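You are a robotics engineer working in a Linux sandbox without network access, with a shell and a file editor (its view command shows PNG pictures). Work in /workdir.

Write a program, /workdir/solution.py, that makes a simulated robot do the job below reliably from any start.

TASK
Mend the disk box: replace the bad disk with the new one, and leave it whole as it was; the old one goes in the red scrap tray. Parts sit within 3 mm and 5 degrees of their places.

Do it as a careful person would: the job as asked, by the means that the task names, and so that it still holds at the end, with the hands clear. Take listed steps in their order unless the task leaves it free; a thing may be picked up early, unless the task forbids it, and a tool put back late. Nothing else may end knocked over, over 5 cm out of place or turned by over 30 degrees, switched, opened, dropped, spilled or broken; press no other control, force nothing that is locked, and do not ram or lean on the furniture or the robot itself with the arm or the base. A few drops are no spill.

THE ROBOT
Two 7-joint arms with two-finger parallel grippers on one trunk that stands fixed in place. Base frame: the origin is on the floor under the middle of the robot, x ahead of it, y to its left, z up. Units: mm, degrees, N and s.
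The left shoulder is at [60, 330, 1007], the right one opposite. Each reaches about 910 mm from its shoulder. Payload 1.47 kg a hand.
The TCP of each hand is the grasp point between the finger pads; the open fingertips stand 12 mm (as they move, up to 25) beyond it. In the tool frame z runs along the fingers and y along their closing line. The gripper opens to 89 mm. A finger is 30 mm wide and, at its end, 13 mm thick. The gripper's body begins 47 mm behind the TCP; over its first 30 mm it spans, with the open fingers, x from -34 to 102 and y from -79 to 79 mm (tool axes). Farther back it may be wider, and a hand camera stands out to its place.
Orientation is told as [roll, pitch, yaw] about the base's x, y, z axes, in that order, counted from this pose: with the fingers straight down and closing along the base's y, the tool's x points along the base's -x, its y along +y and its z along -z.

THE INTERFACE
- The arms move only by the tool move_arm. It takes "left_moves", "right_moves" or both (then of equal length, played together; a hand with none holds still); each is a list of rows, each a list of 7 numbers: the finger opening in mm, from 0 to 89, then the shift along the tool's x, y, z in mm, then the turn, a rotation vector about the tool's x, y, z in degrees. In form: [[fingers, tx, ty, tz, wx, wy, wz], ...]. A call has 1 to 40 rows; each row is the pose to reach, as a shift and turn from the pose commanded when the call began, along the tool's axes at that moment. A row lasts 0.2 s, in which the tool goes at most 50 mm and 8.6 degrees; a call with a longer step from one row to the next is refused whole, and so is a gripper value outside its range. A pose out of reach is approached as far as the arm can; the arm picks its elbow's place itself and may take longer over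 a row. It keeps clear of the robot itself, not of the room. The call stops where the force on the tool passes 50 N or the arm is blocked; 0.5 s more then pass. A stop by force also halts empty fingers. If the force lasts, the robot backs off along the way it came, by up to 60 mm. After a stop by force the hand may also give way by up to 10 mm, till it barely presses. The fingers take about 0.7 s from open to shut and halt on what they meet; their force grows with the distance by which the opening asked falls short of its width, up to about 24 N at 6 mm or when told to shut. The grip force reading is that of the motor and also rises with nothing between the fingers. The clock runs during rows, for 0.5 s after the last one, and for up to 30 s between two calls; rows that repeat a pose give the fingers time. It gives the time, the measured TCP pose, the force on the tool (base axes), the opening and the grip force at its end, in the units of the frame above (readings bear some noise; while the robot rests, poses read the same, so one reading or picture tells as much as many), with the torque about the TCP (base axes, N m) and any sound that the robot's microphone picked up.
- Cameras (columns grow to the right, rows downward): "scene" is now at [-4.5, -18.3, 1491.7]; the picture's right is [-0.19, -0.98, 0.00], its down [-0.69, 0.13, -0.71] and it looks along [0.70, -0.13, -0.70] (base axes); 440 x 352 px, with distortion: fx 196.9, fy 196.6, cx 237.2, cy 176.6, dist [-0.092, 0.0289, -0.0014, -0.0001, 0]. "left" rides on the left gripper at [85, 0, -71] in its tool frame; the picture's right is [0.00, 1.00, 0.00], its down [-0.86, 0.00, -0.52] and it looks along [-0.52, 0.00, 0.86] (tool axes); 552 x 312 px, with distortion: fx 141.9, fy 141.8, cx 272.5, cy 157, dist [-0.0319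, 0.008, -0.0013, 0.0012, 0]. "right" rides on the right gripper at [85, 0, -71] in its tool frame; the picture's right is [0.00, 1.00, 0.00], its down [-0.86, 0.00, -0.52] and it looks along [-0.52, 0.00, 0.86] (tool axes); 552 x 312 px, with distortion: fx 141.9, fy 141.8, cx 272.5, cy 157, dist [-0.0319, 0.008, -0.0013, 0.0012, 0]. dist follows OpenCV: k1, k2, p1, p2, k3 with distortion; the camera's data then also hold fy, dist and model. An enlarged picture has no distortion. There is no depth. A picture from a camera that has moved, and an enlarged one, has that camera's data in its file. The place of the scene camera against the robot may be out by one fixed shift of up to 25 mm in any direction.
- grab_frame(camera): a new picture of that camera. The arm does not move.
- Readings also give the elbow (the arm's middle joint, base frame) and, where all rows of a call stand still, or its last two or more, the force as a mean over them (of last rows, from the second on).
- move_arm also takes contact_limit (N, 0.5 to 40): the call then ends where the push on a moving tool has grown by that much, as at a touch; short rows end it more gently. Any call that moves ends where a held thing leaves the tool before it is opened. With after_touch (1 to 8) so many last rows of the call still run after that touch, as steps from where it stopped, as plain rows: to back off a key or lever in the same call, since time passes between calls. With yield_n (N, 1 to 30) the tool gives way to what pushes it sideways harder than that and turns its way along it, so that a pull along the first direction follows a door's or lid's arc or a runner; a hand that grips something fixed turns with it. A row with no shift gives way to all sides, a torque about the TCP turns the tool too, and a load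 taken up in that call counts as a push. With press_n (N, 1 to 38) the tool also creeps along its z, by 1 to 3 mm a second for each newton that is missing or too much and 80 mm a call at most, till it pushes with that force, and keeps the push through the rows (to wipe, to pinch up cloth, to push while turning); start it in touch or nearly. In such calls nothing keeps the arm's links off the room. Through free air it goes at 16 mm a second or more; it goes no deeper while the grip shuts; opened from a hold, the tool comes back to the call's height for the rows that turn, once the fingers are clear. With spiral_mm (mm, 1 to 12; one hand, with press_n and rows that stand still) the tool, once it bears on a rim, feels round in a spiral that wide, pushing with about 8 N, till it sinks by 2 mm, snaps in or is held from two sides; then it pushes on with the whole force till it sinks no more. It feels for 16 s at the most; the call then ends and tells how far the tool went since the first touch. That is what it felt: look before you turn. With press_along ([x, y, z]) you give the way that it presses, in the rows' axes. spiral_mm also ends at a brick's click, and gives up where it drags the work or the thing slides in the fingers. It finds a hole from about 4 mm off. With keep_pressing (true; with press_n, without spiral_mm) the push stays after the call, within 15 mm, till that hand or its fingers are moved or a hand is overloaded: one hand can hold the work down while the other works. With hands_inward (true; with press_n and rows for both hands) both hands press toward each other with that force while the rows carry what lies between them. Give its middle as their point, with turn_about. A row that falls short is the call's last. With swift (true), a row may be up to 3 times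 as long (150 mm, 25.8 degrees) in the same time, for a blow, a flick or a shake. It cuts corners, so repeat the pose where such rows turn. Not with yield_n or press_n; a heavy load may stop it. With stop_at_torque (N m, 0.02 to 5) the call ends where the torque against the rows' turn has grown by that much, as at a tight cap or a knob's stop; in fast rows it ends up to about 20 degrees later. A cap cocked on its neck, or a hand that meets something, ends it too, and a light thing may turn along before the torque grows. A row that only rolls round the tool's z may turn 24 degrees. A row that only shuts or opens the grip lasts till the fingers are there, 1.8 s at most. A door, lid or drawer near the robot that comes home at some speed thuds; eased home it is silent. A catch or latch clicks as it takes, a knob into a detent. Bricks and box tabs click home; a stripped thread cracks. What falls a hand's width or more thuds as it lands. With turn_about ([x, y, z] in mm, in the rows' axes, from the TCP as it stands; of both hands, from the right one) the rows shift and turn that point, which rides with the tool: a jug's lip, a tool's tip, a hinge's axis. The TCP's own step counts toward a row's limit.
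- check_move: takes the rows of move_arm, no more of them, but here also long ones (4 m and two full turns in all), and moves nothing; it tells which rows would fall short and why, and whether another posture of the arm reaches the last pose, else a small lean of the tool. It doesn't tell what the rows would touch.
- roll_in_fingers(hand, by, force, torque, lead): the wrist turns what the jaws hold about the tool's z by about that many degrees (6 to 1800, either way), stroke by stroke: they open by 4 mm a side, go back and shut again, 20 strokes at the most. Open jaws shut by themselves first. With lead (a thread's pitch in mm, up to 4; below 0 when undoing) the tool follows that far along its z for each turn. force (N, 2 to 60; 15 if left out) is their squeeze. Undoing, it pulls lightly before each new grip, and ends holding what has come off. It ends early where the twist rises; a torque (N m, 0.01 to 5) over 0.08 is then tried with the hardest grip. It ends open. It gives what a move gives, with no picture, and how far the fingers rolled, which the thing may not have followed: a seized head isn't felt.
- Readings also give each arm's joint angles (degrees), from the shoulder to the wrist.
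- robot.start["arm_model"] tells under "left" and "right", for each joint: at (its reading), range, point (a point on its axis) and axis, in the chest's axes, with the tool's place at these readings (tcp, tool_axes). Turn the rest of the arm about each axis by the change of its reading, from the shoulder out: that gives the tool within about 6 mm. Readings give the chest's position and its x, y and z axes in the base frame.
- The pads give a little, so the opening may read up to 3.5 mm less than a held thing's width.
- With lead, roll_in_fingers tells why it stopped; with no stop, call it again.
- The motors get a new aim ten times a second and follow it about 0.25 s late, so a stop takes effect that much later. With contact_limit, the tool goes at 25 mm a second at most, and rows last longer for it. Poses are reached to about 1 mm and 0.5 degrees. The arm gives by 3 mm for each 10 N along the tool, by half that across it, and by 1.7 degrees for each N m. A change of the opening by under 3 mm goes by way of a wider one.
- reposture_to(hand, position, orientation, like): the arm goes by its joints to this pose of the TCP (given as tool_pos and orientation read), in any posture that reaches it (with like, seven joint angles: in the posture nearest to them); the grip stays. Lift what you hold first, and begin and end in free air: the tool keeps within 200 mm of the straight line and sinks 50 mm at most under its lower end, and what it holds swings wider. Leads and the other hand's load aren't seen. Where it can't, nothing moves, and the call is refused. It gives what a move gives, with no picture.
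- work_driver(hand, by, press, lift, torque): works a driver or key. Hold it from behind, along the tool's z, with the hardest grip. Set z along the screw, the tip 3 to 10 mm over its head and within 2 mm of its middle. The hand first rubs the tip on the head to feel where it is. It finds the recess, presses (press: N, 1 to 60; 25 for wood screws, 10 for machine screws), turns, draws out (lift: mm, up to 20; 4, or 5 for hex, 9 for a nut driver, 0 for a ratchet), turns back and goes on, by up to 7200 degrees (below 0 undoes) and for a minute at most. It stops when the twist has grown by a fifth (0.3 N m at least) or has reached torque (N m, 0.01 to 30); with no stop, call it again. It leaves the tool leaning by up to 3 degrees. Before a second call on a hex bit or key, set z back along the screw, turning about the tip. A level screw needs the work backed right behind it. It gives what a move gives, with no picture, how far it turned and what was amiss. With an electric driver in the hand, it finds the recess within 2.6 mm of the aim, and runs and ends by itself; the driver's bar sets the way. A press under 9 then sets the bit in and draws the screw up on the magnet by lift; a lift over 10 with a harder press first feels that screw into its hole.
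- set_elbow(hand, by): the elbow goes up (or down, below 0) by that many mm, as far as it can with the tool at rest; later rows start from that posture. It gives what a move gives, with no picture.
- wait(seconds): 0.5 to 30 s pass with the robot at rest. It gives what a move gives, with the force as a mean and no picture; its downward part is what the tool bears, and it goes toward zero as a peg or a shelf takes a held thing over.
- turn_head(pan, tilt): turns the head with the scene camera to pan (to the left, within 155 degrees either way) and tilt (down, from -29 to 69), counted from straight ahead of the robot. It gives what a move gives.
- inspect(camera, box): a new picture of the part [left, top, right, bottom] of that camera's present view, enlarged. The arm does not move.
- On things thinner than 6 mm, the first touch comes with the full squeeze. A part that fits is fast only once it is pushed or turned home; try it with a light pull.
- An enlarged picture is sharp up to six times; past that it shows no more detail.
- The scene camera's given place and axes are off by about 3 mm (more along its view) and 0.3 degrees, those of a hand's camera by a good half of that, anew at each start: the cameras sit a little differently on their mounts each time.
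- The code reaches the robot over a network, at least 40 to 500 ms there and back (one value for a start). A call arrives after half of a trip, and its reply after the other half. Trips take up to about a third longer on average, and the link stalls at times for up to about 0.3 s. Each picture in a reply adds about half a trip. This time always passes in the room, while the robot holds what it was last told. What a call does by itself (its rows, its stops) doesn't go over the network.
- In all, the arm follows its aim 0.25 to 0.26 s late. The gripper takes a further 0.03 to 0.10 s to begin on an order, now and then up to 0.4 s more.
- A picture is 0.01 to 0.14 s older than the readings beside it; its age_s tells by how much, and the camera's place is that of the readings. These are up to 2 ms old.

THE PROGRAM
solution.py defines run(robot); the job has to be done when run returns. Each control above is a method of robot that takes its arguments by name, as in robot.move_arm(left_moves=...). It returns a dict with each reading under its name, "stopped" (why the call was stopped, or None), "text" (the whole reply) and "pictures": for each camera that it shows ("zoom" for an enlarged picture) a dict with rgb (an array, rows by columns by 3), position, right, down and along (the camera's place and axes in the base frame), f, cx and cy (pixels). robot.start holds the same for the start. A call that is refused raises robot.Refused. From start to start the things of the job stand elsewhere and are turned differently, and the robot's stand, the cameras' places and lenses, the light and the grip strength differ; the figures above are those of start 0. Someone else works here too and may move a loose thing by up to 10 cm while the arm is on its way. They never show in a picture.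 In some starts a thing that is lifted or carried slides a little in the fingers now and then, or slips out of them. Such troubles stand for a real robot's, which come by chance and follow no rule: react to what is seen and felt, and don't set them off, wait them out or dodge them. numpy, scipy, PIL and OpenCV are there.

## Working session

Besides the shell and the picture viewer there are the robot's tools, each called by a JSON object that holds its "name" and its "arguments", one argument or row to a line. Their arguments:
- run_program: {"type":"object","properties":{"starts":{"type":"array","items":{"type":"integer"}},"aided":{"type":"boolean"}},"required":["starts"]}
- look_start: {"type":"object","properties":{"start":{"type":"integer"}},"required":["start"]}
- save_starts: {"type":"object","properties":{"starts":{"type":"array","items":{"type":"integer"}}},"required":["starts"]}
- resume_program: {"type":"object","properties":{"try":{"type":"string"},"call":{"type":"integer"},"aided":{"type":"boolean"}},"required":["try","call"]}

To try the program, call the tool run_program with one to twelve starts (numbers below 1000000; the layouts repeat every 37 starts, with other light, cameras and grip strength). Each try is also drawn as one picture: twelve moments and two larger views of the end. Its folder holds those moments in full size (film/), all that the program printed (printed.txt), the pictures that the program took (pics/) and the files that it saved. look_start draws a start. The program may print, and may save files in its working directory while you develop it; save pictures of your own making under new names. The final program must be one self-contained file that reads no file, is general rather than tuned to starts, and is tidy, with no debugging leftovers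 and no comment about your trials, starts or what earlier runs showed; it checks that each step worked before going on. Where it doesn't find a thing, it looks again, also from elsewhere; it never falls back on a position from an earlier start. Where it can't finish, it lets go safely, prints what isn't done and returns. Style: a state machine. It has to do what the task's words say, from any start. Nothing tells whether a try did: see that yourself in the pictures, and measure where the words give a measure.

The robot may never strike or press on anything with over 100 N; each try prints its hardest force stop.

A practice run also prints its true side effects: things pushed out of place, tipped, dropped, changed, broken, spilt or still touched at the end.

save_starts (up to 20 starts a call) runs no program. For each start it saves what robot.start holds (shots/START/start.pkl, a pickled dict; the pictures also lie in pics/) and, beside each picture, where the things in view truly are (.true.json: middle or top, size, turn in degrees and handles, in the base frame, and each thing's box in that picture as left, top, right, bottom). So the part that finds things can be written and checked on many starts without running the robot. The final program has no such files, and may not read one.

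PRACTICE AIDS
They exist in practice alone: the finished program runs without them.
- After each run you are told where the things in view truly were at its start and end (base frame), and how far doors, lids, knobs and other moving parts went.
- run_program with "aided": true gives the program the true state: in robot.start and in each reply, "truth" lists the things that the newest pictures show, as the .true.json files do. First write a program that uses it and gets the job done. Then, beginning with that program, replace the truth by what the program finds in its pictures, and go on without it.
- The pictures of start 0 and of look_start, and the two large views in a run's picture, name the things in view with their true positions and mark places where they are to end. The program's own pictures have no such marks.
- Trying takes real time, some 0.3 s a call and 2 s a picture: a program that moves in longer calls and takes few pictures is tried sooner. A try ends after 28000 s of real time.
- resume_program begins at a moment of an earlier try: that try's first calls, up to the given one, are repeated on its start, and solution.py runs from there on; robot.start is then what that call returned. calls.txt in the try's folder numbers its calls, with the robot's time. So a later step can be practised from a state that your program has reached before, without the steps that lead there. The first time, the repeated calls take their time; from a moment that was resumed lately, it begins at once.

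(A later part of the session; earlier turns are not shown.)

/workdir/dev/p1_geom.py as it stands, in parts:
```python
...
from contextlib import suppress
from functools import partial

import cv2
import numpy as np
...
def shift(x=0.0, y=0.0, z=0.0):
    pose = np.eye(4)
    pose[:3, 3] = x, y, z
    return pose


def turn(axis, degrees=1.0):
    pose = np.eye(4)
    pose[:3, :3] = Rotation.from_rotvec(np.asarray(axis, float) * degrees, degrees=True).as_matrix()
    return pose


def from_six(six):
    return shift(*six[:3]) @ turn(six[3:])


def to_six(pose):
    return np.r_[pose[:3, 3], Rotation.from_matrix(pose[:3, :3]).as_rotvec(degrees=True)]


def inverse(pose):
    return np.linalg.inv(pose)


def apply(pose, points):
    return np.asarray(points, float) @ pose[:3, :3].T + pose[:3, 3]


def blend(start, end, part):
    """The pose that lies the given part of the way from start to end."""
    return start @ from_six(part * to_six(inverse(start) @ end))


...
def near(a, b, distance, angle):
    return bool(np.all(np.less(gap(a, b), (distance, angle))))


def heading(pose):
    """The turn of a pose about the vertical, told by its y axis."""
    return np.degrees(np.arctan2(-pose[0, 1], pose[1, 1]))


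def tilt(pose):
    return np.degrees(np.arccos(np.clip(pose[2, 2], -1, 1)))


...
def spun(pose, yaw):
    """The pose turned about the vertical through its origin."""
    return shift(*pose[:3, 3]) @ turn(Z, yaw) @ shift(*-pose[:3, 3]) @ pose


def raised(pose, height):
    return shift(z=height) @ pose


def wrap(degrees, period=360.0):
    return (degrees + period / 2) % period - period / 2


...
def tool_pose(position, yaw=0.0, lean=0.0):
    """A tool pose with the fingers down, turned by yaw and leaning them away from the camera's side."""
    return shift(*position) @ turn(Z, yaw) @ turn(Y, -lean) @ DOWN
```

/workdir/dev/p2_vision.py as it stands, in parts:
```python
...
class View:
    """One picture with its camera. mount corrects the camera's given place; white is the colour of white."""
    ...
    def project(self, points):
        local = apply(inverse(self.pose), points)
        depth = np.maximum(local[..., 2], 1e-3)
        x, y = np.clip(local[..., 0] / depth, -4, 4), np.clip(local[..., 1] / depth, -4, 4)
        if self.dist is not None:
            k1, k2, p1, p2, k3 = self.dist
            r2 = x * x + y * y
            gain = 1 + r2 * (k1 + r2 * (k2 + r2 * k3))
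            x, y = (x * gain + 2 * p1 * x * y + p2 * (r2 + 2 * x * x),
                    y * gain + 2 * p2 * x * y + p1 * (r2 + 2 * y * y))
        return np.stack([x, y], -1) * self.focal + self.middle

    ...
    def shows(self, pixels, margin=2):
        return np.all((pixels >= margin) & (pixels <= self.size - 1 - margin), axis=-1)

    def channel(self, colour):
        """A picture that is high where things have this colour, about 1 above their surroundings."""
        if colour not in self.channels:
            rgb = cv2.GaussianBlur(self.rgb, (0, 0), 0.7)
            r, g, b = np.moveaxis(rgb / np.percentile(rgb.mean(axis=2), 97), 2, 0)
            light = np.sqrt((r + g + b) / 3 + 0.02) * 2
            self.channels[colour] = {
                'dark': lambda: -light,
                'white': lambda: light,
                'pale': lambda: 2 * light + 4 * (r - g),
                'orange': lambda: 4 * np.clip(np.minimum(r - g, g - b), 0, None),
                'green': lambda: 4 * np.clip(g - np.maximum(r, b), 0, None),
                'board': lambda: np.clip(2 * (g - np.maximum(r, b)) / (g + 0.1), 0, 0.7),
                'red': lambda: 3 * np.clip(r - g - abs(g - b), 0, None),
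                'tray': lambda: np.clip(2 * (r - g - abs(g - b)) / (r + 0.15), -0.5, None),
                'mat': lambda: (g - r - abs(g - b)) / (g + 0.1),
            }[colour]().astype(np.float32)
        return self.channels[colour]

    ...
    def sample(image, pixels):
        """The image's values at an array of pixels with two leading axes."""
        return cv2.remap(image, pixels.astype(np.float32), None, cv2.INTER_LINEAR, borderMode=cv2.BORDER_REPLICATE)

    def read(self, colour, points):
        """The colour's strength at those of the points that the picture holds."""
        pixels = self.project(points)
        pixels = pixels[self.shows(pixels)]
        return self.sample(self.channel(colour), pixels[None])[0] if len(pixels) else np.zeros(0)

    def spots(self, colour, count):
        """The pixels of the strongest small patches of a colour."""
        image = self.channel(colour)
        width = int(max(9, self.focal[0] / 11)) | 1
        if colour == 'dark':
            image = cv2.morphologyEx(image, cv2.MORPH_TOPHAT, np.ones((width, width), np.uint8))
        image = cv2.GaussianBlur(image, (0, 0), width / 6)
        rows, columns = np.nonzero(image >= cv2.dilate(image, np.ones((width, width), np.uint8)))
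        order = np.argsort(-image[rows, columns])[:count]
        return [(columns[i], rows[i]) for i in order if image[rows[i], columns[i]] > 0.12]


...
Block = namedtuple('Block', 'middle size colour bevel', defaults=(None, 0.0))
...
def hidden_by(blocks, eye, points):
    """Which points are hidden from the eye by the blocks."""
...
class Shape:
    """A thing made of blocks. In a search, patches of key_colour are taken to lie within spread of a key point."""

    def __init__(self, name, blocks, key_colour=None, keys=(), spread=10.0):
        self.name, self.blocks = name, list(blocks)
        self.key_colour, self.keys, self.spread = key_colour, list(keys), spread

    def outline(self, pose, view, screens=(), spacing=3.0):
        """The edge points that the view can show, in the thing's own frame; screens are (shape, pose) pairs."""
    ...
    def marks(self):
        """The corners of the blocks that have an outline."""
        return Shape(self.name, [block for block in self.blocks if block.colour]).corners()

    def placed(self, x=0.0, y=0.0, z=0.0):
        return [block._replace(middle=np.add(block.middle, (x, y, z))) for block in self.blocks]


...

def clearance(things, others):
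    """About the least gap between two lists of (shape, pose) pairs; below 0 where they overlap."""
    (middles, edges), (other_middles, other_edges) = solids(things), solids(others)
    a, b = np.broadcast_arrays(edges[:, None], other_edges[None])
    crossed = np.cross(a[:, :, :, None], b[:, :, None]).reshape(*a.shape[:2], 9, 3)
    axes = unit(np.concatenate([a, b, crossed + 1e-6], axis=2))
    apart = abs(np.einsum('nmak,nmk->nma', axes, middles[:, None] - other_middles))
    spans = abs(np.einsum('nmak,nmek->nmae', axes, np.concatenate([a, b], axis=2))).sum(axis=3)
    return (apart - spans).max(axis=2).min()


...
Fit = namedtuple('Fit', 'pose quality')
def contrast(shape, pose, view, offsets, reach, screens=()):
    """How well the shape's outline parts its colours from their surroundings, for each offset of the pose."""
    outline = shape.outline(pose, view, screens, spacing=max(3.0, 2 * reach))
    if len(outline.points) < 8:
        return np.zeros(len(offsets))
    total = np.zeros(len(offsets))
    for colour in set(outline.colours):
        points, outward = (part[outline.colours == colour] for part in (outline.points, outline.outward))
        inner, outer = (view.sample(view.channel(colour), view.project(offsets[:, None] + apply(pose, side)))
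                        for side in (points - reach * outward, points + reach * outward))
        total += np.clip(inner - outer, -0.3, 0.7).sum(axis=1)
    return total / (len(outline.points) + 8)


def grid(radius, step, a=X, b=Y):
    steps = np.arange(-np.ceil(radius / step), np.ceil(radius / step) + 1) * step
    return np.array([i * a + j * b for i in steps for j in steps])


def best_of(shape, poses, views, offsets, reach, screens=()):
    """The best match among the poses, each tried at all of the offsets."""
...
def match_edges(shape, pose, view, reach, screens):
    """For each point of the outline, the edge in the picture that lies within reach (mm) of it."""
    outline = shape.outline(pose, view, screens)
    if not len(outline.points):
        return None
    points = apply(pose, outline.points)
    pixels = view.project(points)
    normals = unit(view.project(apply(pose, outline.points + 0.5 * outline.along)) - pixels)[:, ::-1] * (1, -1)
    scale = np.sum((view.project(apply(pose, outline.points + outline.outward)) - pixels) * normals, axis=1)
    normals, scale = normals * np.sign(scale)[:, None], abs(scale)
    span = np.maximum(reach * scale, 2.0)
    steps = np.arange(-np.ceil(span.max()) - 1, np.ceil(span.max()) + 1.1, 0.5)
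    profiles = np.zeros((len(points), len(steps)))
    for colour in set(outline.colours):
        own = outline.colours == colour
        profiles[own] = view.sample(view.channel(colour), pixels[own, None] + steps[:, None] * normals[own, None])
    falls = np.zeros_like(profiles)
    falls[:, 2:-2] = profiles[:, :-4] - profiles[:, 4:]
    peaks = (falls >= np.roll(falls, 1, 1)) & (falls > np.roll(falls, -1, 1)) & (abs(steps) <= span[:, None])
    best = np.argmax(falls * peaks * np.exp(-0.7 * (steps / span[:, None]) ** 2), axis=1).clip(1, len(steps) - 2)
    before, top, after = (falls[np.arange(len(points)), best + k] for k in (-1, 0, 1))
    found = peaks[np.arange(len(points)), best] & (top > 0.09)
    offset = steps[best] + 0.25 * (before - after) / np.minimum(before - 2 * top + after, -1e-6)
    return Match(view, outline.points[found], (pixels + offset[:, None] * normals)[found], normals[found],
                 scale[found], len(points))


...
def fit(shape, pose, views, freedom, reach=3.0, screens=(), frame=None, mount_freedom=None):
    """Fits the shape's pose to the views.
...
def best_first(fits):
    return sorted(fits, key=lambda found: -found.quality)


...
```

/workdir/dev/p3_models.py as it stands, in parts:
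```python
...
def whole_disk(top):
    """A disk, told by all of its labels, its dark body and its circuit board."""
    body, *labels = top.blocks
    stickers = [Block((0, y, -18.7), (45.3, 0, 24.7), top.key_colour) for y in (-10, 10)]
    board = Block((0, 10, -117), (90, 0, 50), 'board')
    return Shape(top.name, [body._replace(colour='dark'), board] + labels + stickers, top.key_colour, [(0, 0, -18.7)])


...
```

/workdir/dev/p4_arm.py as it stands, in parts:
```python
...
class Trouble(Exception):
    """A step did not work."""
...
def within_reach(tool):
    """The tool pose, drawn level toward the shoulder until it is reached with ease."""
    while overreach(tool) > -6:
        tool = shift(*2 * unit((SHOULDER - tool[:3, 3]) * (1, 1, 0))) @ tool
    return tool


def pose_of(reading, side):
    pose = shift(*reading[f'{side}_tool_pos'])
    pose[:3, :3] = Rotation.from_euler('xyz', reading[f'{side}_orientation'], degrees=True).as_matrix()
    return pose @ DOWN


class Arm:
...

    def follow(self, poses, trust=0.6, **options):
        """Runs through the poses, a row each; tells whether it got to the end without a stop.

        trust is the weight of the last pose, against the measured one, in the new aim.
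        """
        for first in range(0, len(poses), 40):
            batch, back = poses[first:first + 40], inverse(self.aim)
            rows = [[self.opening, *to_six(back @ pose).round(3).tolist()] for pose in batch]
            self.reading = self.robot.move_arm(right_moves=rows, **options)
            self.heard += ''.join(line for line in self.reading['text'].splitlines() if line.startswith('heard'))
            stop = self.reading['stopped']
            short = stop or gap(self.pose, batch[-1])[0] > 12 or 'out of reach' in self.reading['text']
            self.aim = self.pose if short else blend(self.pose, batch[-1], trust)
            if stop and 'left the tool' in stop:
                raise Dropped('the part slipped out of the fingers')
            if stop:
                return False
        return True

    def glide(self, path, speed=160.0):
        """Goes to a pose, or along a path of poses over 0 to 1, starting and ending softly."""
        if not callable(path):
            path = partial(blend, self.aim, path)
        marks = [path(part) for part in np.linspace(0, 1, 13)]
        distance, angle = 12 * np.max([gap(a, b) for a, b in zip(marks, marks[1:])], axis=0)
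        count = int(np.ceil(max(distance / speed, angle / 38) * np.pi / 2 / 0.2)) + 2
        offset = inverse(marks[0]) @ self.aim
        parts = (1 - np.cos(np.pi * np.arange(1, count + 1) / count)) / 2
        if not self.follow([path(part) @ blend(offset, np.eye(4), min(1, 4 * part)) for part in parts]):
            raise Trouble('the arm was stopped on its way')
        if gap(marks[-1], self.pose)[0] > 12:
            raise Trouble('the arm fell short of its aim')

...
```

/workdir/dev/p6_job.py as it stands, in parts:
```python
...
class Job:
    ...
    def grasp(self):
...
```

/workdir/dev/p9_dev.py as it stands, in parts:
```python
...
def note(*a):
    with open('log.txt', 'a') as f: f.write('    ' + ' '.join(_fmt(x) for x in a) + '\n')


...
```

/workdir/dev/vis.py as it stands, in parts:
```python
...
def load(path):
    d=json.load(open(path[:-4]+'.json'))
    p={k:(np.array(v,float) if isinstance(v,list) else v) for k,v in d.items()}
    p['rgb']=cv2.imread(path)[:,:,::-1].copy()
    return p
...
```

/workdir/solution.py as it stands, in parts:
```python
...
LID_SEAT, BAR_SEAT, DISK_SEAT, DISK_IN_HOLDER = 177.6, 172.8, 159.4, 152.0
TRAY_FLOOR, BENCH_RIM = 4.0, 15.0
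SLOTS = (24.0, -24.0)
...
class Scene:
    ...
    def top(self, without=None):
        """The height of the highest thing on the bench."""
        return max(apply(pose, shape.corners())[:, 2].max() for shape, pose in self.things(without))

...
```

View /workdir/pics/m.png

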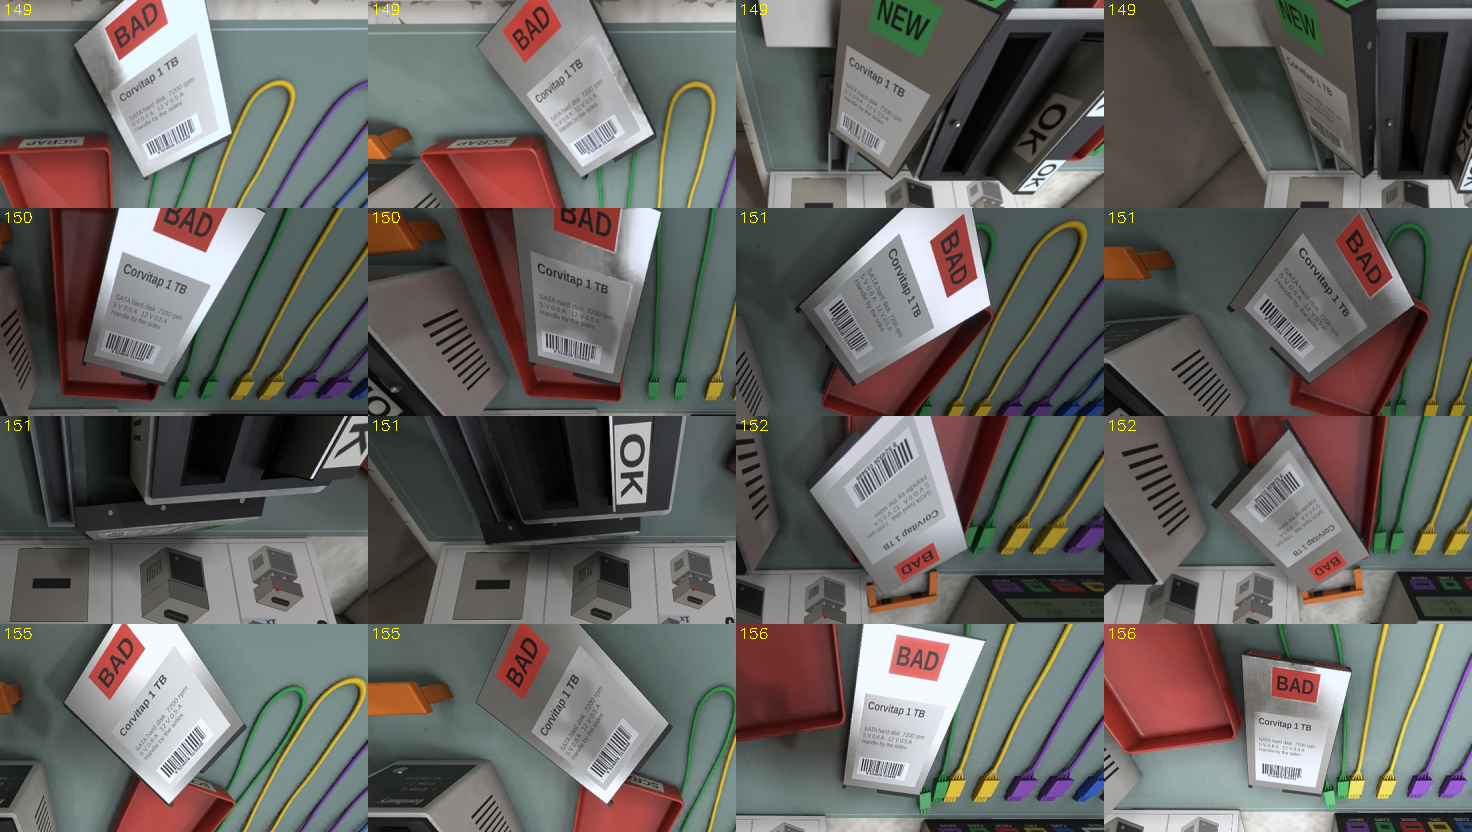

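```bash
cd /workdir/dev; python3 - <<'EOF'
import re
def sub(f,a,b,n=1):
    s=open(f).read(); assert s.count(a)>=1,(f,a); open(f,'w').write(s.replace(a,b) if n==0 else s.replace(a,b,n))
sub('p1_geom.py',"""                'dark': lambda: -light,
""","""                'any': lambda: 1.5 * np.sqrt(np.dstack([r, g, b]) + 0.02),
                'dark': lambda: -light,
""") if False else None
f='p2_vision.py' if "'dark': lambda" in open('p2_vision.py').read() else 'p1_geom.py'
sub(f,"""                'dark': lambda: -light,
""","""                'any': lambda: 1.3 * np.sqrt(np.dstack([r, g, b]) + 0.02),
                'dark': lambda: -light,
""")
sub(f,'''    def read(self, colour, points):''','''    def fall(self, colour, inner, outer):
        """By how much the colour is stronger at the inner pixels than at the outer; with 'any', how they differ."""
        change = self.sample(self.channel(colour), inner) - self.sample(self.channel(colour), outer)
        return np.linalg.norm(change, axis=-1) if colour == 'any' else change

    def read(self, colour, points):''')
sub('p2_vision.py','''        inner, outer = (view.sample(view.channel(colour), view.project(offsets[:, None] + apply(pose, side)))
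                        for side in (points - reach * outward, points + reach * outward))
        total += np.clip(inner - outer, -0.3, 0.7).sum(axis=1)''','''        inner, outer = (view.project(offsets[:, None] + apply(pose, points + side * outward)) for side in (-reach, reach))
        total += np.clip(view.fall(colour, inner, outer), -0.3, 0.7).sum(axis=1)''')
sub('p2_vision.py','''    profiles = np.zeros((len(points), len(steps)))
    for colour in set(outline.colours):
        own = outline.colours == colour
        profiles[own] = view.sample(view.channel(colour), pixels[own, None] + steps[:, None] * normals[own, None])
    falls = np.zeros_like(profiles)
    falls[:, 2:-2] = profiles[:, :-4] - profiles[:, 4:]
''','''    inner, outer = (pixels[:, None] + (steps + side)[:, None] * normals[:, None] for side in (-1, 1))
    falls = np.zeros((len(points), len(steps)))
    for colour in set(outline.colours):
        own = outline.colours == colour
        falls[own] = view.fall(colour, inner[own], outer[own])
''')
sub('p3_models.py',"body._replace(colour='dark')","body._replace(colour='any')")
EOF
cd ..; python3 dev/t6.py 2>&1 | sed 's/np.float64//g'
```

```text
148 bad disk 90 8 3.6s [([-1.0, 2.0, -8.0], 89, (0.61)), ([1.0, 11.0, 27.0], 96, (0.42))]
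148 new disk 113 33 4.5s [([-1.0, -1.0, -1.0], 112, (0.72)), ([-1.0, -1.0, -1.0], 112, (0.71))]
149 bad disk 92 18 4.1s [([-1.0, 0.0, -4.0], 92, (0.63)), ([0.0, 0.0, -2.0], 93, (0.61))]
149 new disk 68 0 0.2s []
150 bad disk 90 0 0.3s []
150 new disk 114 34 4.7s [([0.0, -1.0, -1.0], 115, (0.73)), ([0.0, -1.0, -1.0], 115, (0.72))]
151 bad disk 88 24 3.8s [([1.0, -0.0, -2.0], 88, (0.7)), ([1.0, -0.0, -2.0], 88, (0.7))]
151 new disk 90 16 3.9s [([-0.0, -0.0, 1.0], 82, (0.57)), ([-15.0, 99.0, 40.0], 104, (0.43))]
152 bad disk 90 58 5.3s [([-0.0, 0.0, -3.0], 88, (0.6)), ([-0.0, 0.0, -3.0], 88, (0.59))]
152 new disk 90 56 5.2s [([-0.0, 0.0, -1.0], 90, (0.76)), ([-0.0, 0.0, -1.0], 90, (0.76))]
153 bad disk 108 19 4.4s [([-0.0, -0.0, -1.0], 108, (0.67)), ([-0.0, -0.0, -1.0], 108, (0.67))]
154 bad disk 90 24 4.2s [([-0.0, -1.0, -1.0], 90, (0.81)), ([-2.0, -0.0, 25.0], 92, (0.62))]
154 new disk 109 23 4.4s [([0.0, -1.0, -2.0], 110, (0.7)), ([0.0, -1.0, -2.0], 109, (0.7))]
155 bad disk 97 38 4.7s [([1.0, -1.0, -6.0], 98, (0.62)), ([0.0, -1.0, -6.0], 97, (0.61))]
155 new disk 90 18 4.3s [([-1.0, 1.0, -1.0], 90, (0.69)), ([-1.0, 1.0, -1.0], 90, (0.69))]
156 bad disk 89 64 5.0s [([0.0, 1.0, -7.0], 87, (0.66)), ([0.0, 1.0, -7.0], 87, (0.57))]
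156 new disk 90 34 3.9s [([2.0, 1.0, -3.0], 90, (0.73)), ([2.0, 1.0, -3.0], 90, (0.73))]
158 bad disk 73 46 4.3s [([0.0, -0.0, -3.0], 73, (0.72)), ([0.0, 0.0, -3.0], 73, (0.69))]
158 new disk 114 28 3.7s [([0.0, -0.0, -2.0], 113, (0.74)), ([0.0, -0.0, -2.0], 113, (0.74))]
159 bad disk 90 82 5.4s [([1.0, 1.0, -1.0], 90, (0.73)), ([-78.0, 23.0, 19.0], 76, (0.36))]
159 new disk 0 82 5.2s [([0.0, 0.0, 0.0], 0, (0.75)), ([0.0, 0.0, 0.0], 0, (0.74))]
185 new disk 8 103 6.3s [([1.0, -1.0, -0.0], 8, (0.66)), ([1.0, -1.0, -0.0], 8, (0.64))]
186 new disk 50 29 4.4s [([2.0, -1.0, -5.0], 50, (0.71)), ([2.0, -0.0, -3.0], 51, (0.51))]
187 new disk 49 51 5.4s [([0.0, -0.0, -2.0], 49, (0.63)), ([3.0, -0.0, -4.0], 49, (0.58))]
188 new disk 19 112 6.7s [([0.0, -1.0, -1.0], 19, (0.63)), ([0.0, -1.0, -1.0], 19, (0.63))]
189 new disk 23 78 4.8s [([0.0, -1.0, -0.0], 23, (0.75)), ([0.0, -1.0, -0.0], 23, (0.75))]
190 new disk 54 34 4.3s [([1.0, -1.0, -3.0], 54, (0.59)), ([1.0, -1.0, -3.0], 54, (0.58))]
191 new disk 24 66 4.6s [([-0.0, -1.0, -1.0], 24, (0.73)), ([-0.0, 1.0, -1.0], 24, (0.68))]
192 new disk 21 110 5.6s [([2.0, 0.0, -4.0], 21, (0.59)), ([2.0, 0.0, -4.0], 21, (0.58))]
193 new disk 63 66 5.1s [([-133.0, 3.0, 62.0], 65, (0.47)), ([-133.0, 3.0, 62.0], 65, (0.47))]
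194 new disk 43 122 6.1s [([4.0, -0.0, -3.0], 43, (0.63)), ([4.0, -0.0, -3.0], 43, (0.62))]
195 new disk 21 91 5.2s [([-0.0, -2.0, 1.0], 21, (0.76)), ([-0.0, -2.0, 1.0], 21, (0.76))]
196 new disk 36 96 5.6s [([-0.0, 1.0, 1.0], 35, (0.81)), ([-0.0, 1.0, 1.0], 35, (0.81))]
```

```bash
cd /workdir; python3 - <<'EOF'
import json,glob
for s in (0,1,10):
    f=glob.glob('shots/%d/**/*scene.true.json'%s,recursive=True)
    d=json.load(open(f[0]))
    d=d if isinstance(d,list) else d.get('things',d)
    for t in d:
        if 'plug' not in t['name'] and 'lead' not in t['name']: print(s,{k:v for k,v in t.items() if k not in('box','pixels')})
EOF
grep -rh "check_move" -A3 runs/*/printed.txt | head -10; grep -rh "would fall short" runs/*/*.txt | head -3 | cut -c1-600
```

```text
0 {'name': 'new disk', 'centre': [725.0, -315.0, 818.0], 'size': [20.0, 102.0, 147.0], 'yaw': -90.0, 'tilt': 0, 'foot_top_z': [745.0, 892.0]}
0 {'name': 'disk box lid', 'centre': [675.0, -180.0, 897.0], 'size': [117.0, 128.0, 76.0], 'yaw': -90.0, 'tilt': 0, 'foot_top_z': [859.0, 935.0]}
0 {'name': 'scrap tray', 'top': [665.0, -22.0, 744.0], 'size': [124.0, 174.0], 'yaw': -90.0}
0 {'name': 'red scrap tray', 'centre': [665.0, -22.0, 760.0], 'size': [130.0, 180.0, 40.0], 'yaw': -90.0, 'tilt': 0, 'foot_top_z': [740.0, 780.0]}
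0 {'name': 'disk box', 'centre': [675.0, -180.0, 806.0], 'size': [116.0, 129.0, 132.0], 'yaw': -90.0, 'tilt': 0, 'foot_top_z': [740.0, 872.0]}
1 {'name': 'new disk', 'centre': [775.0, -365.0, 818.0], 'size': [20.0, 102.0, 147.0], 'yaw': -90.0, 'tilt': 0, 'foot_top_z': [745.0, 892.0]}
1 {'name': 'disk box lid', 'centre': [725.0, -230.0, 897.0], 'size': [117.0, 128.0, 76.0], 'yaw': -90.0, 'tilt': 0, 'foot_top_z': [859.0, 935.0]}
1 {'name': 'scrap tray', 'top': [715.0, -72.0, 744.0], 'size': [124.0, 174.0], 'yaw': -90.0}
10 {'name': 'new disk', 'centre': [725.0, -415.0, 818.0], 'size': [20.0, 102.0, 147.0], 'yaw': -90.0, 'tilt': 0, 'foot_top_z': [745.0, 892.0]}
10 {'name': 'disk box lid', 'centre': [675.0, -280.0, 897.0], 'size': [117.0, 128.0, 76.0], 'yaw': -90.0, 'tilt': 0, 'foot_top_z': [859.0, 935.0]}
10 {'name': 'scrap tray', 'top': [665.0, -122.0, 744.0], 'size': [124.0, 174.0], 'yaw': -90.0}
10 {'name': 'red scrap tray', 'centre': [665.0, -122.0, 760.0], 'size': [130.0, 180.0, 40.0], 'yaw': -90.0, 'tilt': 0, 'foot_top_z': [740.0, 780.0]}
10 {'name': 'disk box', 'centre': [675.0, -280.0, 806.0], 'size': [116.0, 129.0, 132.0], 'yaw': -90.0, 'tilt': 0, 'foot_top_z': [740.0, 872.0]}
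{'stopped': None, 'text': 'right hand would fall short: row 2, 3 (row 2: joint 7 at its end (1 is at the shoulder); short by 2.0 mm and 69.0 degrees; no clear posture reaches the last pose from here)', 'right hand would fall short': 'row 2, 3 (row 2: joint 7 at its end (1 is at the shoulder); short by 2.0 mm and 69.0 degrees; no clear posture reaches the last pose from here)', 'truth': [{'name': 'new disk', 'centre': [675.0, -204.0, 834.0], 'size': [20.0, 102.0, 147.0], 'yaw': -90.0, 'tilt': 0, 'foot_top_z': [760.0, 908.0]}, {'name': 'disk box lid', 'centre': [571.0, -330.0, 778.0], 'size': [1
```

View /workdir/start0/pics/000_scene.png

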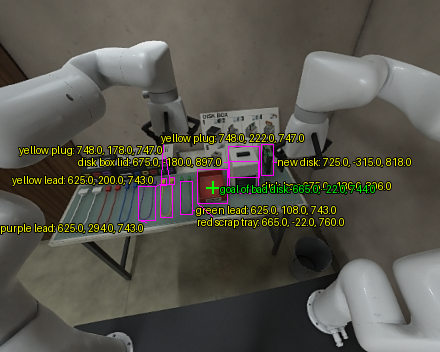

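```bash
cd /workdir; cat > dev/t5.py <<'EOF'
exec(open('/workdir/dev/vis.py').read())
A,B=[View(load('/workdir/runs/017_start112/pics/%d_right.png'%n)) for n in (121,129)]
def tri(a,b):
    a,b=np.array(a)/1.3,np.array(b)/1.3
    s=least_squares(lambda p:np.r_[A.project(p)-a,B.project(p)-b],[850,-400,800.])
    return s.x-(725,-230,740),s.fun.round(1)
print(tri((285,181),(331,181)),tri((282,285),(330,289)),tri((427,285),(499,289)))
EOF
python3 dev/t5.py
```

```text
(array([ 126.07, -255.61,   19.12]), array([ 0.4,  2.9, -0.4, -2.6])) (array([ 304.96, -253.51,  256.39]), array([ 0. , -0.4, -0. ,  0.3])) (array([250.63, 147.26, 276.75]), array([-0. ,  0.1,  0. , -0.1]))
```

```bash
cd /workdir/dev; mkdir -p old2; cp p*.py old2/; python3 - <<'EOF'
def sub(f,a,b):
    s=open(f).read(); assert s.count(a)==1,(f,a,s.count(a)); open(f,'w').write(s.replace(a,b))
# ---- geometry
sub('p1_geom.py','from functools import partial\n','from functools import partial\nfrom itertools import islice, product\n')
# ---- vision
sub('p2_vision.py','''def clearance(things, others):''','''def heights(things):
    """The heights of all corners of a list of (shape, pose) pairs."""
    return np.concatenate([apply(pose, shape.corners())[:, 2] for shape, pose in things])


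def clearance(things, others):''')
open('p2_vision.py','a').write('''
def label_poses(shape, view):
    """The poses in which one of the shape's coloured labels would cover a four-cornered patch of an enlarged view."""
    lens = np.array([[view.focal[0], 0, view.middle[0]], [0, view.focal[1], view.middle[1]], [0, 0, 1]])
    for label in shape.blocks:
        if label.colour not in ('red', 'green', 'board'):
            continue
        a, b = np.diag(label.size)[np.array(label.size) > 0] / 2
        corners = label.middle + np.array([a + b, a - b, -a - b, b - a])
        for patch, way, roll in product(view.patches(label.colour, 5), (1, -1), range(4)):
            _, turns, shifts, errors = cv2.solvePnPGeneric(corners, np.roll(patch[::way], roll, 0), lens, None,
                                                           flags=cv2.SOLVEPNP_IPPE)
            for rotation, place, error in zip(turns, shifts, errors):
                if error < 3 and np.isfinite(rotation).all():
                    pose = view.pose @ from_six(np.r_[place.ravel(), np.degrees(rotation.ravel())])
                    if not hidden_by(shape.blocks, apply(inverse(pose), view.eye), corners.mean(axis=0)[None]).any():
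                        yield pose


def recognise(shape, views, guesses, allowed, screens):
    """The best fit of a shape in enlarged views, starting from the guesses and from what its labels tell."""
    poses = [pose for view in views for pose in label_poses(shape, view) if allowed(apply(pose, shape.corners()))]
    told = best_first(best_of(shape, [pose], views, grid(3, 3), 3.0, screens) for pose in poses)
    fits = [fit(shape, pose, views, [10] * 6, 8, screens) for pose in guesses + [pose for pose, _ in told[:8]]]
    fits = [fit(shape, pose, views, [5] * 6, 3, screens) for pose, _ in best_first(fits)[:3]]
    return best_first(fits + [Fit(None, 0.0)])[0]

''')
f='p2_vision.py' if 'def spots' in open('p2_vision.py').read() else 'p1_geom.py'
sub(f,'''    def spots(self, colour, count):''','''    def patches(self, colour, count):
        """The four corners of each of the largest compact patches of a colour."""
        mask = (self.channel(colour) > 0.25).astype(np.uint8)
        rims = [rim for rim in cv2.findContours(mask, cv2.RETR_LIST, cv2.CHAIN_APPROX_NONE)[0]
                if -cv2.contourArea(rim, True) > max(60, 0.7 * cv2.contourArea(cv2.convexHull(rim)))]
        hulls = sorted(map(cv2.convexHull, rims), key=cv2.contourArea, reverse=True)[:count]
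        return [cv2.approxPolyN(hull.astype(np.float32), 4).reshape(4, 2).astype(float)
                for hull in hulls if len(hull) >= 4]

    def spots(self, colour, count):''')
sub(f,'''        local = apply(inverse(self.pose), points)''','''        local = apply(inverse(self.pose), points)''')
# ---- arm
sub('p4_arm.py','''def pose_of(reading, side):''','''def swing(start, end, share):
    """Blends two tool poses, turning about the vertical on the side on which the wrist has play."""
    first, last = (wrap(heading(pose) + 100) - 100 for pose in (start, end))
    return spun(blend(spun(start, -first), spun(end, -last), share), first + share * (last - first))


def pose_of(reading, side):''')
sub('p4_arm.py','''            batch, back = poses[first:first + 40], inverse(self.aim)
            rows = [[self.opening, *to_six(back @ pose).round(3).tolist()] for pose in batch]
            self.reading = self.robot.move_arm(right_moves=rows, **options)''','''            batch = poses[first:first + 40]
            self.reading = self.robot.move_arm(right_moves=self.rows(batch), **options)''')
sub('p4_arm.py','''    def follow(self, poses''','''    def rows(self, poses):
        return [[self.opening, *to_six(inverse(self.aim) @ pose).round(3).tolist()] for pose in poses]

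    def reaches(self, poses):
        """Whether the arm could go through the poses from where it is."""
        way = [swing(a, b, share) for a, b in zip([self.aim] + poses, poses) for share in (0.25, 0.5, 0.75, 1)]
        return 'fall short' not in self.robot.check_move(right_moves=self.rows(way))['text']

    def follow(self, poses''')
sub('p4_arm.py','path = partial(blend, self.aim, path)','path = partial(swing, self.aim, path)')
EOF
cat > p3_models.py <<'EOF'
# ---------------------------------------------------------------- the parts

# The box's frame lies on the bench under its middle, with x from its front to its back. The frames of lid,
# bar and disks lie in the middle of their top faces, with the box's axes when they are in their seats.
LID_HEIGHT, BAR_HEIGHT, DISK_HEIGHT = 59.0, 47.6, 147.0
LID_SEAT, BAR_SEAT, DISK_SEAT, DISK_IN_HOLDER = 177.6, 172.8, 159.4, 152.0
TRAY_FLOOR, BENCH_RIM = 4.0, 15.0
SLOTS = (24.0, -24.0)
DISK_BODY = Block((0, 0, -DISK_HEIGHT / 2), (102, 20, DISK_HEIGHT))


def disk_top(colour):
    """A disk, told by the two labels on its top."""
    labels = [Block((x, 0, 0), (30.2, 16.1, 0), colour) for x in (-31, 31)]
    return Shape([DISK_BODY] + labels, colour, [label.middle for label in labels])


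def whole_disk(colour):
    """A disk, told by its outline, its circuit board and all of its labels."""
    stickers = [Block((0, y, -18.7), (45.3, 0, 24.7), colour) for y in (-10, 10)]
    board = Block((0, 10, -117), (90, 0, 50), 'board')
    return Shape([DISK_BODY._replace(colour='any'), board] + stickers + disk_top(colour).blocks[1:])


def gripper(width, padding=0.0):
    """The gripper and the wrist in the tool's frame."""
    tip = 25 - 13 * (width / 89) ** 2
    blocks = [Block((0, 0, -97), (72, 164, 100)), Block((-39, 0, -130), (78, 80, 60)),
              Block((0, 0, -220), (100, 100, 150))]
    for side in (-1, 1):
        blocks += [Block((0, side * (width / 2 + 6.5), tip - 35), (30, 13, 70)),
                   Block((0, side * (width / 2 + 22), tip - 57), (36, 36, 36))]
    return Shape([block._replace(size=np.add(block.size, 2 * padding)) for block in blocks])


def hands(tools, width):
    """The gripper and its camera at each of the tool poses, as (shape, pose) pairs."""
    shape = Shape(gripper(width).blocks + [Block((70, 0, -76), (68, 90, 58))])
    return [(shape, tool) for tool in tools]


LID = Shape([Block((0, 0, 8.8), (17.4, 59.2, 15.6), 'dark', 2.75), Block((0, 0, 0), (127.4, 116.1, 0), 'pale'),
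             Block((0, 0, -LID_HEIGHT / 2), (127.4, 116.1, LID_HEIGHT))], 'dark', [(0, 0, 10)])
BAR = Shape([Block((0, 0, -5.65), (21.8, 103.9, 11.3), 'orange', 1.9)]
            + [Block((0, y, 19 - BAR_HEIGHT), (11, 11, 38), 'orange') for y in (-46.7, 46.7)],
            'orange', [(0, 0, -6)], 35)
GOOD_DISK = disk_top('white')
BODY = Shape([Block((0, 0, 59.5), (127, 116, 119)), Block((-65.15, 0, 64.55), (0, 99.2, 94.1), 'dark')])
CLOSED_BOX = Shape(BODY.blocks + LID.placed(z=LID_SEAT), 'dark', [(0, 0, LID_SEAT + 10)])
OPEN_BOX = Shape(BODY.blocks + [Block((0, 0, 122.35), (119.5, 108.2, 5.7), 'dark')]
                 + [Block((0, y, 128.5), (6, 6, 7)) for y in (-46.7, 46.7)])
HOLDER = Shape([Block((0, 0, 2.5), (122, 54, 5)), Block((0, 0, 22.5), (114, 32, 45))])
TRAY = Shape([Block((0, 0, 20), (177, 127, 40), 'tray')], 'tray', [(0, 0, 20)], 70)
TRAY_WALLS = Shape([Block((x, 0, 20), (3, 130, 40)) for x in (-88.5, 88.5)]
                   + [Block((0, y, 20), (180, 3, 40)) for y in (-63.5, 63.5)])
# The bench's frame lies at its front right corner, the placard's at its foot, from where it leans back.
BENCH = Shape([Block((400, 700, -30), (800, 1400, 60))])
PLACARD, PLACARD_LEAN = Shape([Block((15, 700, 150), (30, 1400, 300))]), 25


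EOF
cat > p5_scene.py <<'EOF'
# ---------------------------------------------------------------- what is known of the bench

# tool is the tool's pose in the part's frame, and shape what the camera sees of the part from there.
# The fingers hold width; they open to opening for it, and feel their way in over the last depth.
Grasp = namedtuple('Grasp', 'tool shape width opening depth')


def disk_grasps(colour, usual):
    """The usual grasp at a disk's top, then deep ones from all round its rim, with the camera on either side."""
    grasps, whole = [Grasp(usual, disk_top(colour), 20, 38, 38)], whole_disk(colour)
    half = np.array(DISK_BODY.size) / 2
    for side, roll, lean in product((0, -20, 20, -40, 40), (0, 180), range(-180, 180, 10)):
        axes = tool_pose((0, 0, 0), 0, lean)
        tool = axes @ shift(side, 0, 32 - abs(axes[:3, 2]) @ half) @ turn(Z, roll)
        if np.all(abs(tool[:3, 3]) < half - 5):
            grasps.append(Grasp(shift(*DISK_BODY.middle) @ tool, whole, 20, 44, 62))
    return grasps


class Part:
    """A part to be handled.

    The first of grasps is its usual one. shape tells it from straight above, and whole from any side.
    seat is its place in the box's frame, and aside the place where it is best set down.
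    pose is where it rests (None if not known), and hold its pose in the tool's frame.
    """

    def __init__(self, name, height, weight, grasps, seat, aside):
        self.name, self.height, self.weight, self.seat, self.aside = name, height, weight, seat, aside
        self.grasps, self.usual, self.shape, self.whole = grasps, grasps[0], grasps[0].shape, grasps[-1].shape
        self.pose = self.hold = None
        self.fast = False


class Scene:
    def __init__(self):
        self.box = self.tray = self.holder = self.good = self.mat = self.furniture = None
        self.lid = Part('lid', LID_HEIGHT, 1.3, [Grasp(tool_pose((0, 0, 26), -90), LID, 18, 50, 38)],
                        shift(z=LID_SEAT), (-110, -150))
        self.bar = Part('clamp bar', BAR_HEIGHT, 0.4, [Grasp(tool_pose((0, 0, 13), -90), BAR, 22, 45, 38)],
                        shift(z=BAR_SEAT), (-150, 0))
        self.bad = Part('bad disk', DISK_HEIGHT, 4.0, disk_grasps('red', tool_pose((-3, 0, 2), 0, 10)),
                        None, (30, -220))
        self.new = Part('new disk', DISK_HEIGHT, 4.0, disk_grasps('green', tool_pose((-6, 0, 3), 0, 20)),
                        None, (30, -220))
        self.parts = [self.lid, self.bar, self.bad, self.new]

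    def seat(self, part):
        return self.box @ part.seat

    def seated(self, part, distance=3.0, angle=4.0):
        return part.pose is not None and part.seat is not None and near(part.pose, self.seat(part), distance, angle)

    def fitted(self, part):
        return part.fast and self.seated(part)

    def on_bench(self, part):
        return tilt(part.pose) < 4 and abs(part.pose[2, 3] - self.box[2, 3] - part.height) < 4

    def in_tray(self, part):
        middle = apply(inverse(self.tray) @ part.pose, (0, 0, -part.height / 2))
        return bool(np.all(abs(middle) < (45, 30, 40)))

    def near_box(self, point):
        return np.linalg.norm((point - self.box[:3, 3])[:2]) < 380

    def could_rest(self, corners):
        """Whether a part with these corners is neither sunk in the bench nor afloat over it."""
        return self.near_box(corners.mean(axis=0)) and -20 < corners[:, 2].min() - self.box[2, 3] < 150

    def move_box(self, pose):
        """Takes a new pose for the box, and with it for the parts that sit in it."""
        for part in filter(self.seated, self.parts):
            part.pose = pose @ part.seat
        self.box = pose

    def open_box(self):
        return Shape(OPEN_BOX.blocks + ([] if self.good is None else GOOD_DISK.placed(*self.good[:3, 3])))

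    def things(self, without=None):
        """All that stands on the bench, as (shape, pose) pairs."""
        things = [(self.open_box(), self.box), (HOLDER, self.holder), (TRAY_WALLS, self.tray)]
        things += [(part.whole, part.pose) for part in self.parts if part is not without]
        return [(shape, pose) for shape, pose in things if pose is not None]

    def room(self, part, pose, grasp):
        """The least gap that the hand has to anything else on its way down to a grasp of the part in a pose."""
        tool = pose @ grasp.tool
        above = [within_reach(raised(tool @ shift(z=-grasp.depth), height)) for height in (0, 40, 80, 120)]
        return clearance(hands([tool] + above, grasp.opening), self.things(part) + self.furniture)

    def passage(self, part, grasp, start, goal):
        """The two poses of the part, raised to the lowest level at which it can be carried from one to the other."""
        things, margin = self.things(part) + self.furniture, 10 if part is self.lid else 16
        for foot in self.box[2, 3] + np.arange(20, 270, 2):
            ends = [raised(pose, max(foot - heights([(part.shape, pose)]).min(), 0)) for pose in (start, goal)]
            tools = [swing(*(pose @ grasp.tool for pose in ends), share) for share in np.linspace(0, 1, 14)]
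            if (clearance([(part.shape, tool @ inverse(grasp.tool)) for tool in tools], things) > margin
                    and clearance(hands(tools, grasp.width), things) > 5):
                return ends
        raise Trouble(f'there is no free way for the {part.name}')

    def map_mat(self, view):
        """Notes where the bench's mat shows bare, and from its edges where the bench and the placard are."""
        steps = np.arange(-350, 351, 2.5)
        points = apply(self.box, np.stack(np.meshgrid(steps, steps, [0.0], indexing='ij'), -1)[:, :, 0])
        pixels = view.project(points)
        bare = (view.sample(view.channel('mat'), pixels) > 0.035) & view.shows(pixels)
        count, patches, sizes, _ = cv2.connectedComponentsWithStats(cv2.erode(bare.astype(np.uint8), np.ones((3, 3))))
        if count < 2:
            raise Trouble('the bench was not found')
        self.mat = points, bare
        if self.furniture is None:
            mat = patches == 1 + np.argmax(sizes[1:, cv2.CC_STAT_AREA])
            xs, ys = (steps[mat.sum(axis=axis) > 20] for axis in (1, 0))
            self.furniture = [(BENCH, self.box @ shift(xs[0] - BENCH_RIM, ys[0] - BENCH_RIM)),
                              (PLACARD, self.box @ shift(xs[-1], ys[0]) @ turn(Y, PLACARD_LEAN))]
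            note('bench', xs[0], xs[-1], ys[0])  # dev

    def free_places(self, part):
        """Poses in which the part can stand upright on the mat, the nearest to its preferred place first."""
        points, bare = self.mat
        window = (np.ptp(part.shape.corners(), axis=0)[1::-1] + 28) // 5 * 2 + 1
        places = points[::2, ::2][cv2.blur(bare.astype(np.float32), window.astype(int))[::2, ::2] > 0.985]
        for place in places[np.argsort(np.linalg.norm(places - apply(self.box, (*part.aside, 0)), axis=1))[:600]]:
            pose = shift(*place + part.height * Z) @ turn(Z, heading(self.box))
            if clearance([(part.shape, pose)], self.things(part)) > 12 and self.room(part, pose, part.usual) > 2:
                yield pose


EOF
python3 - <<'EOF'
def sub(f,a,b):
    s=open(f).read(); assert s.count(a)==1,(f,a,s.count(a)); open(f,'w').write(s.replace(a,b))
sub('/workdir/dev/p2_vision.py','''    def __init__(self, name, blocks, key_colour=None, keys=(), spread=10.0):
        self.name, self.blocks = name, list(blocks)
        self.key_colour, self.keys, self.spread = key_colour, list(keys), spread''','''    def __init__(self, blocks, key_colour=None, keys=(), spread=10.0):
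        self.blocks, self.key_colour, self.keys, self.spread = list(blocks), key_colour, list(keys), spread''')
sub('/workdir/dev/p2_vision.py','Shape(self.name, [block','Shape([block')
sub('/workdir/dev/p3_models.py','TRAY_FLOOR, BENCH_RIM = 4.0, 15.0','TRAY_FLOOR, BENCH_RIM = 4.0, 18.0')
EOF
grep -n "class View" p1_geom.py p2_vision.py
```

```text
p2_vision.py:3:class View:
```

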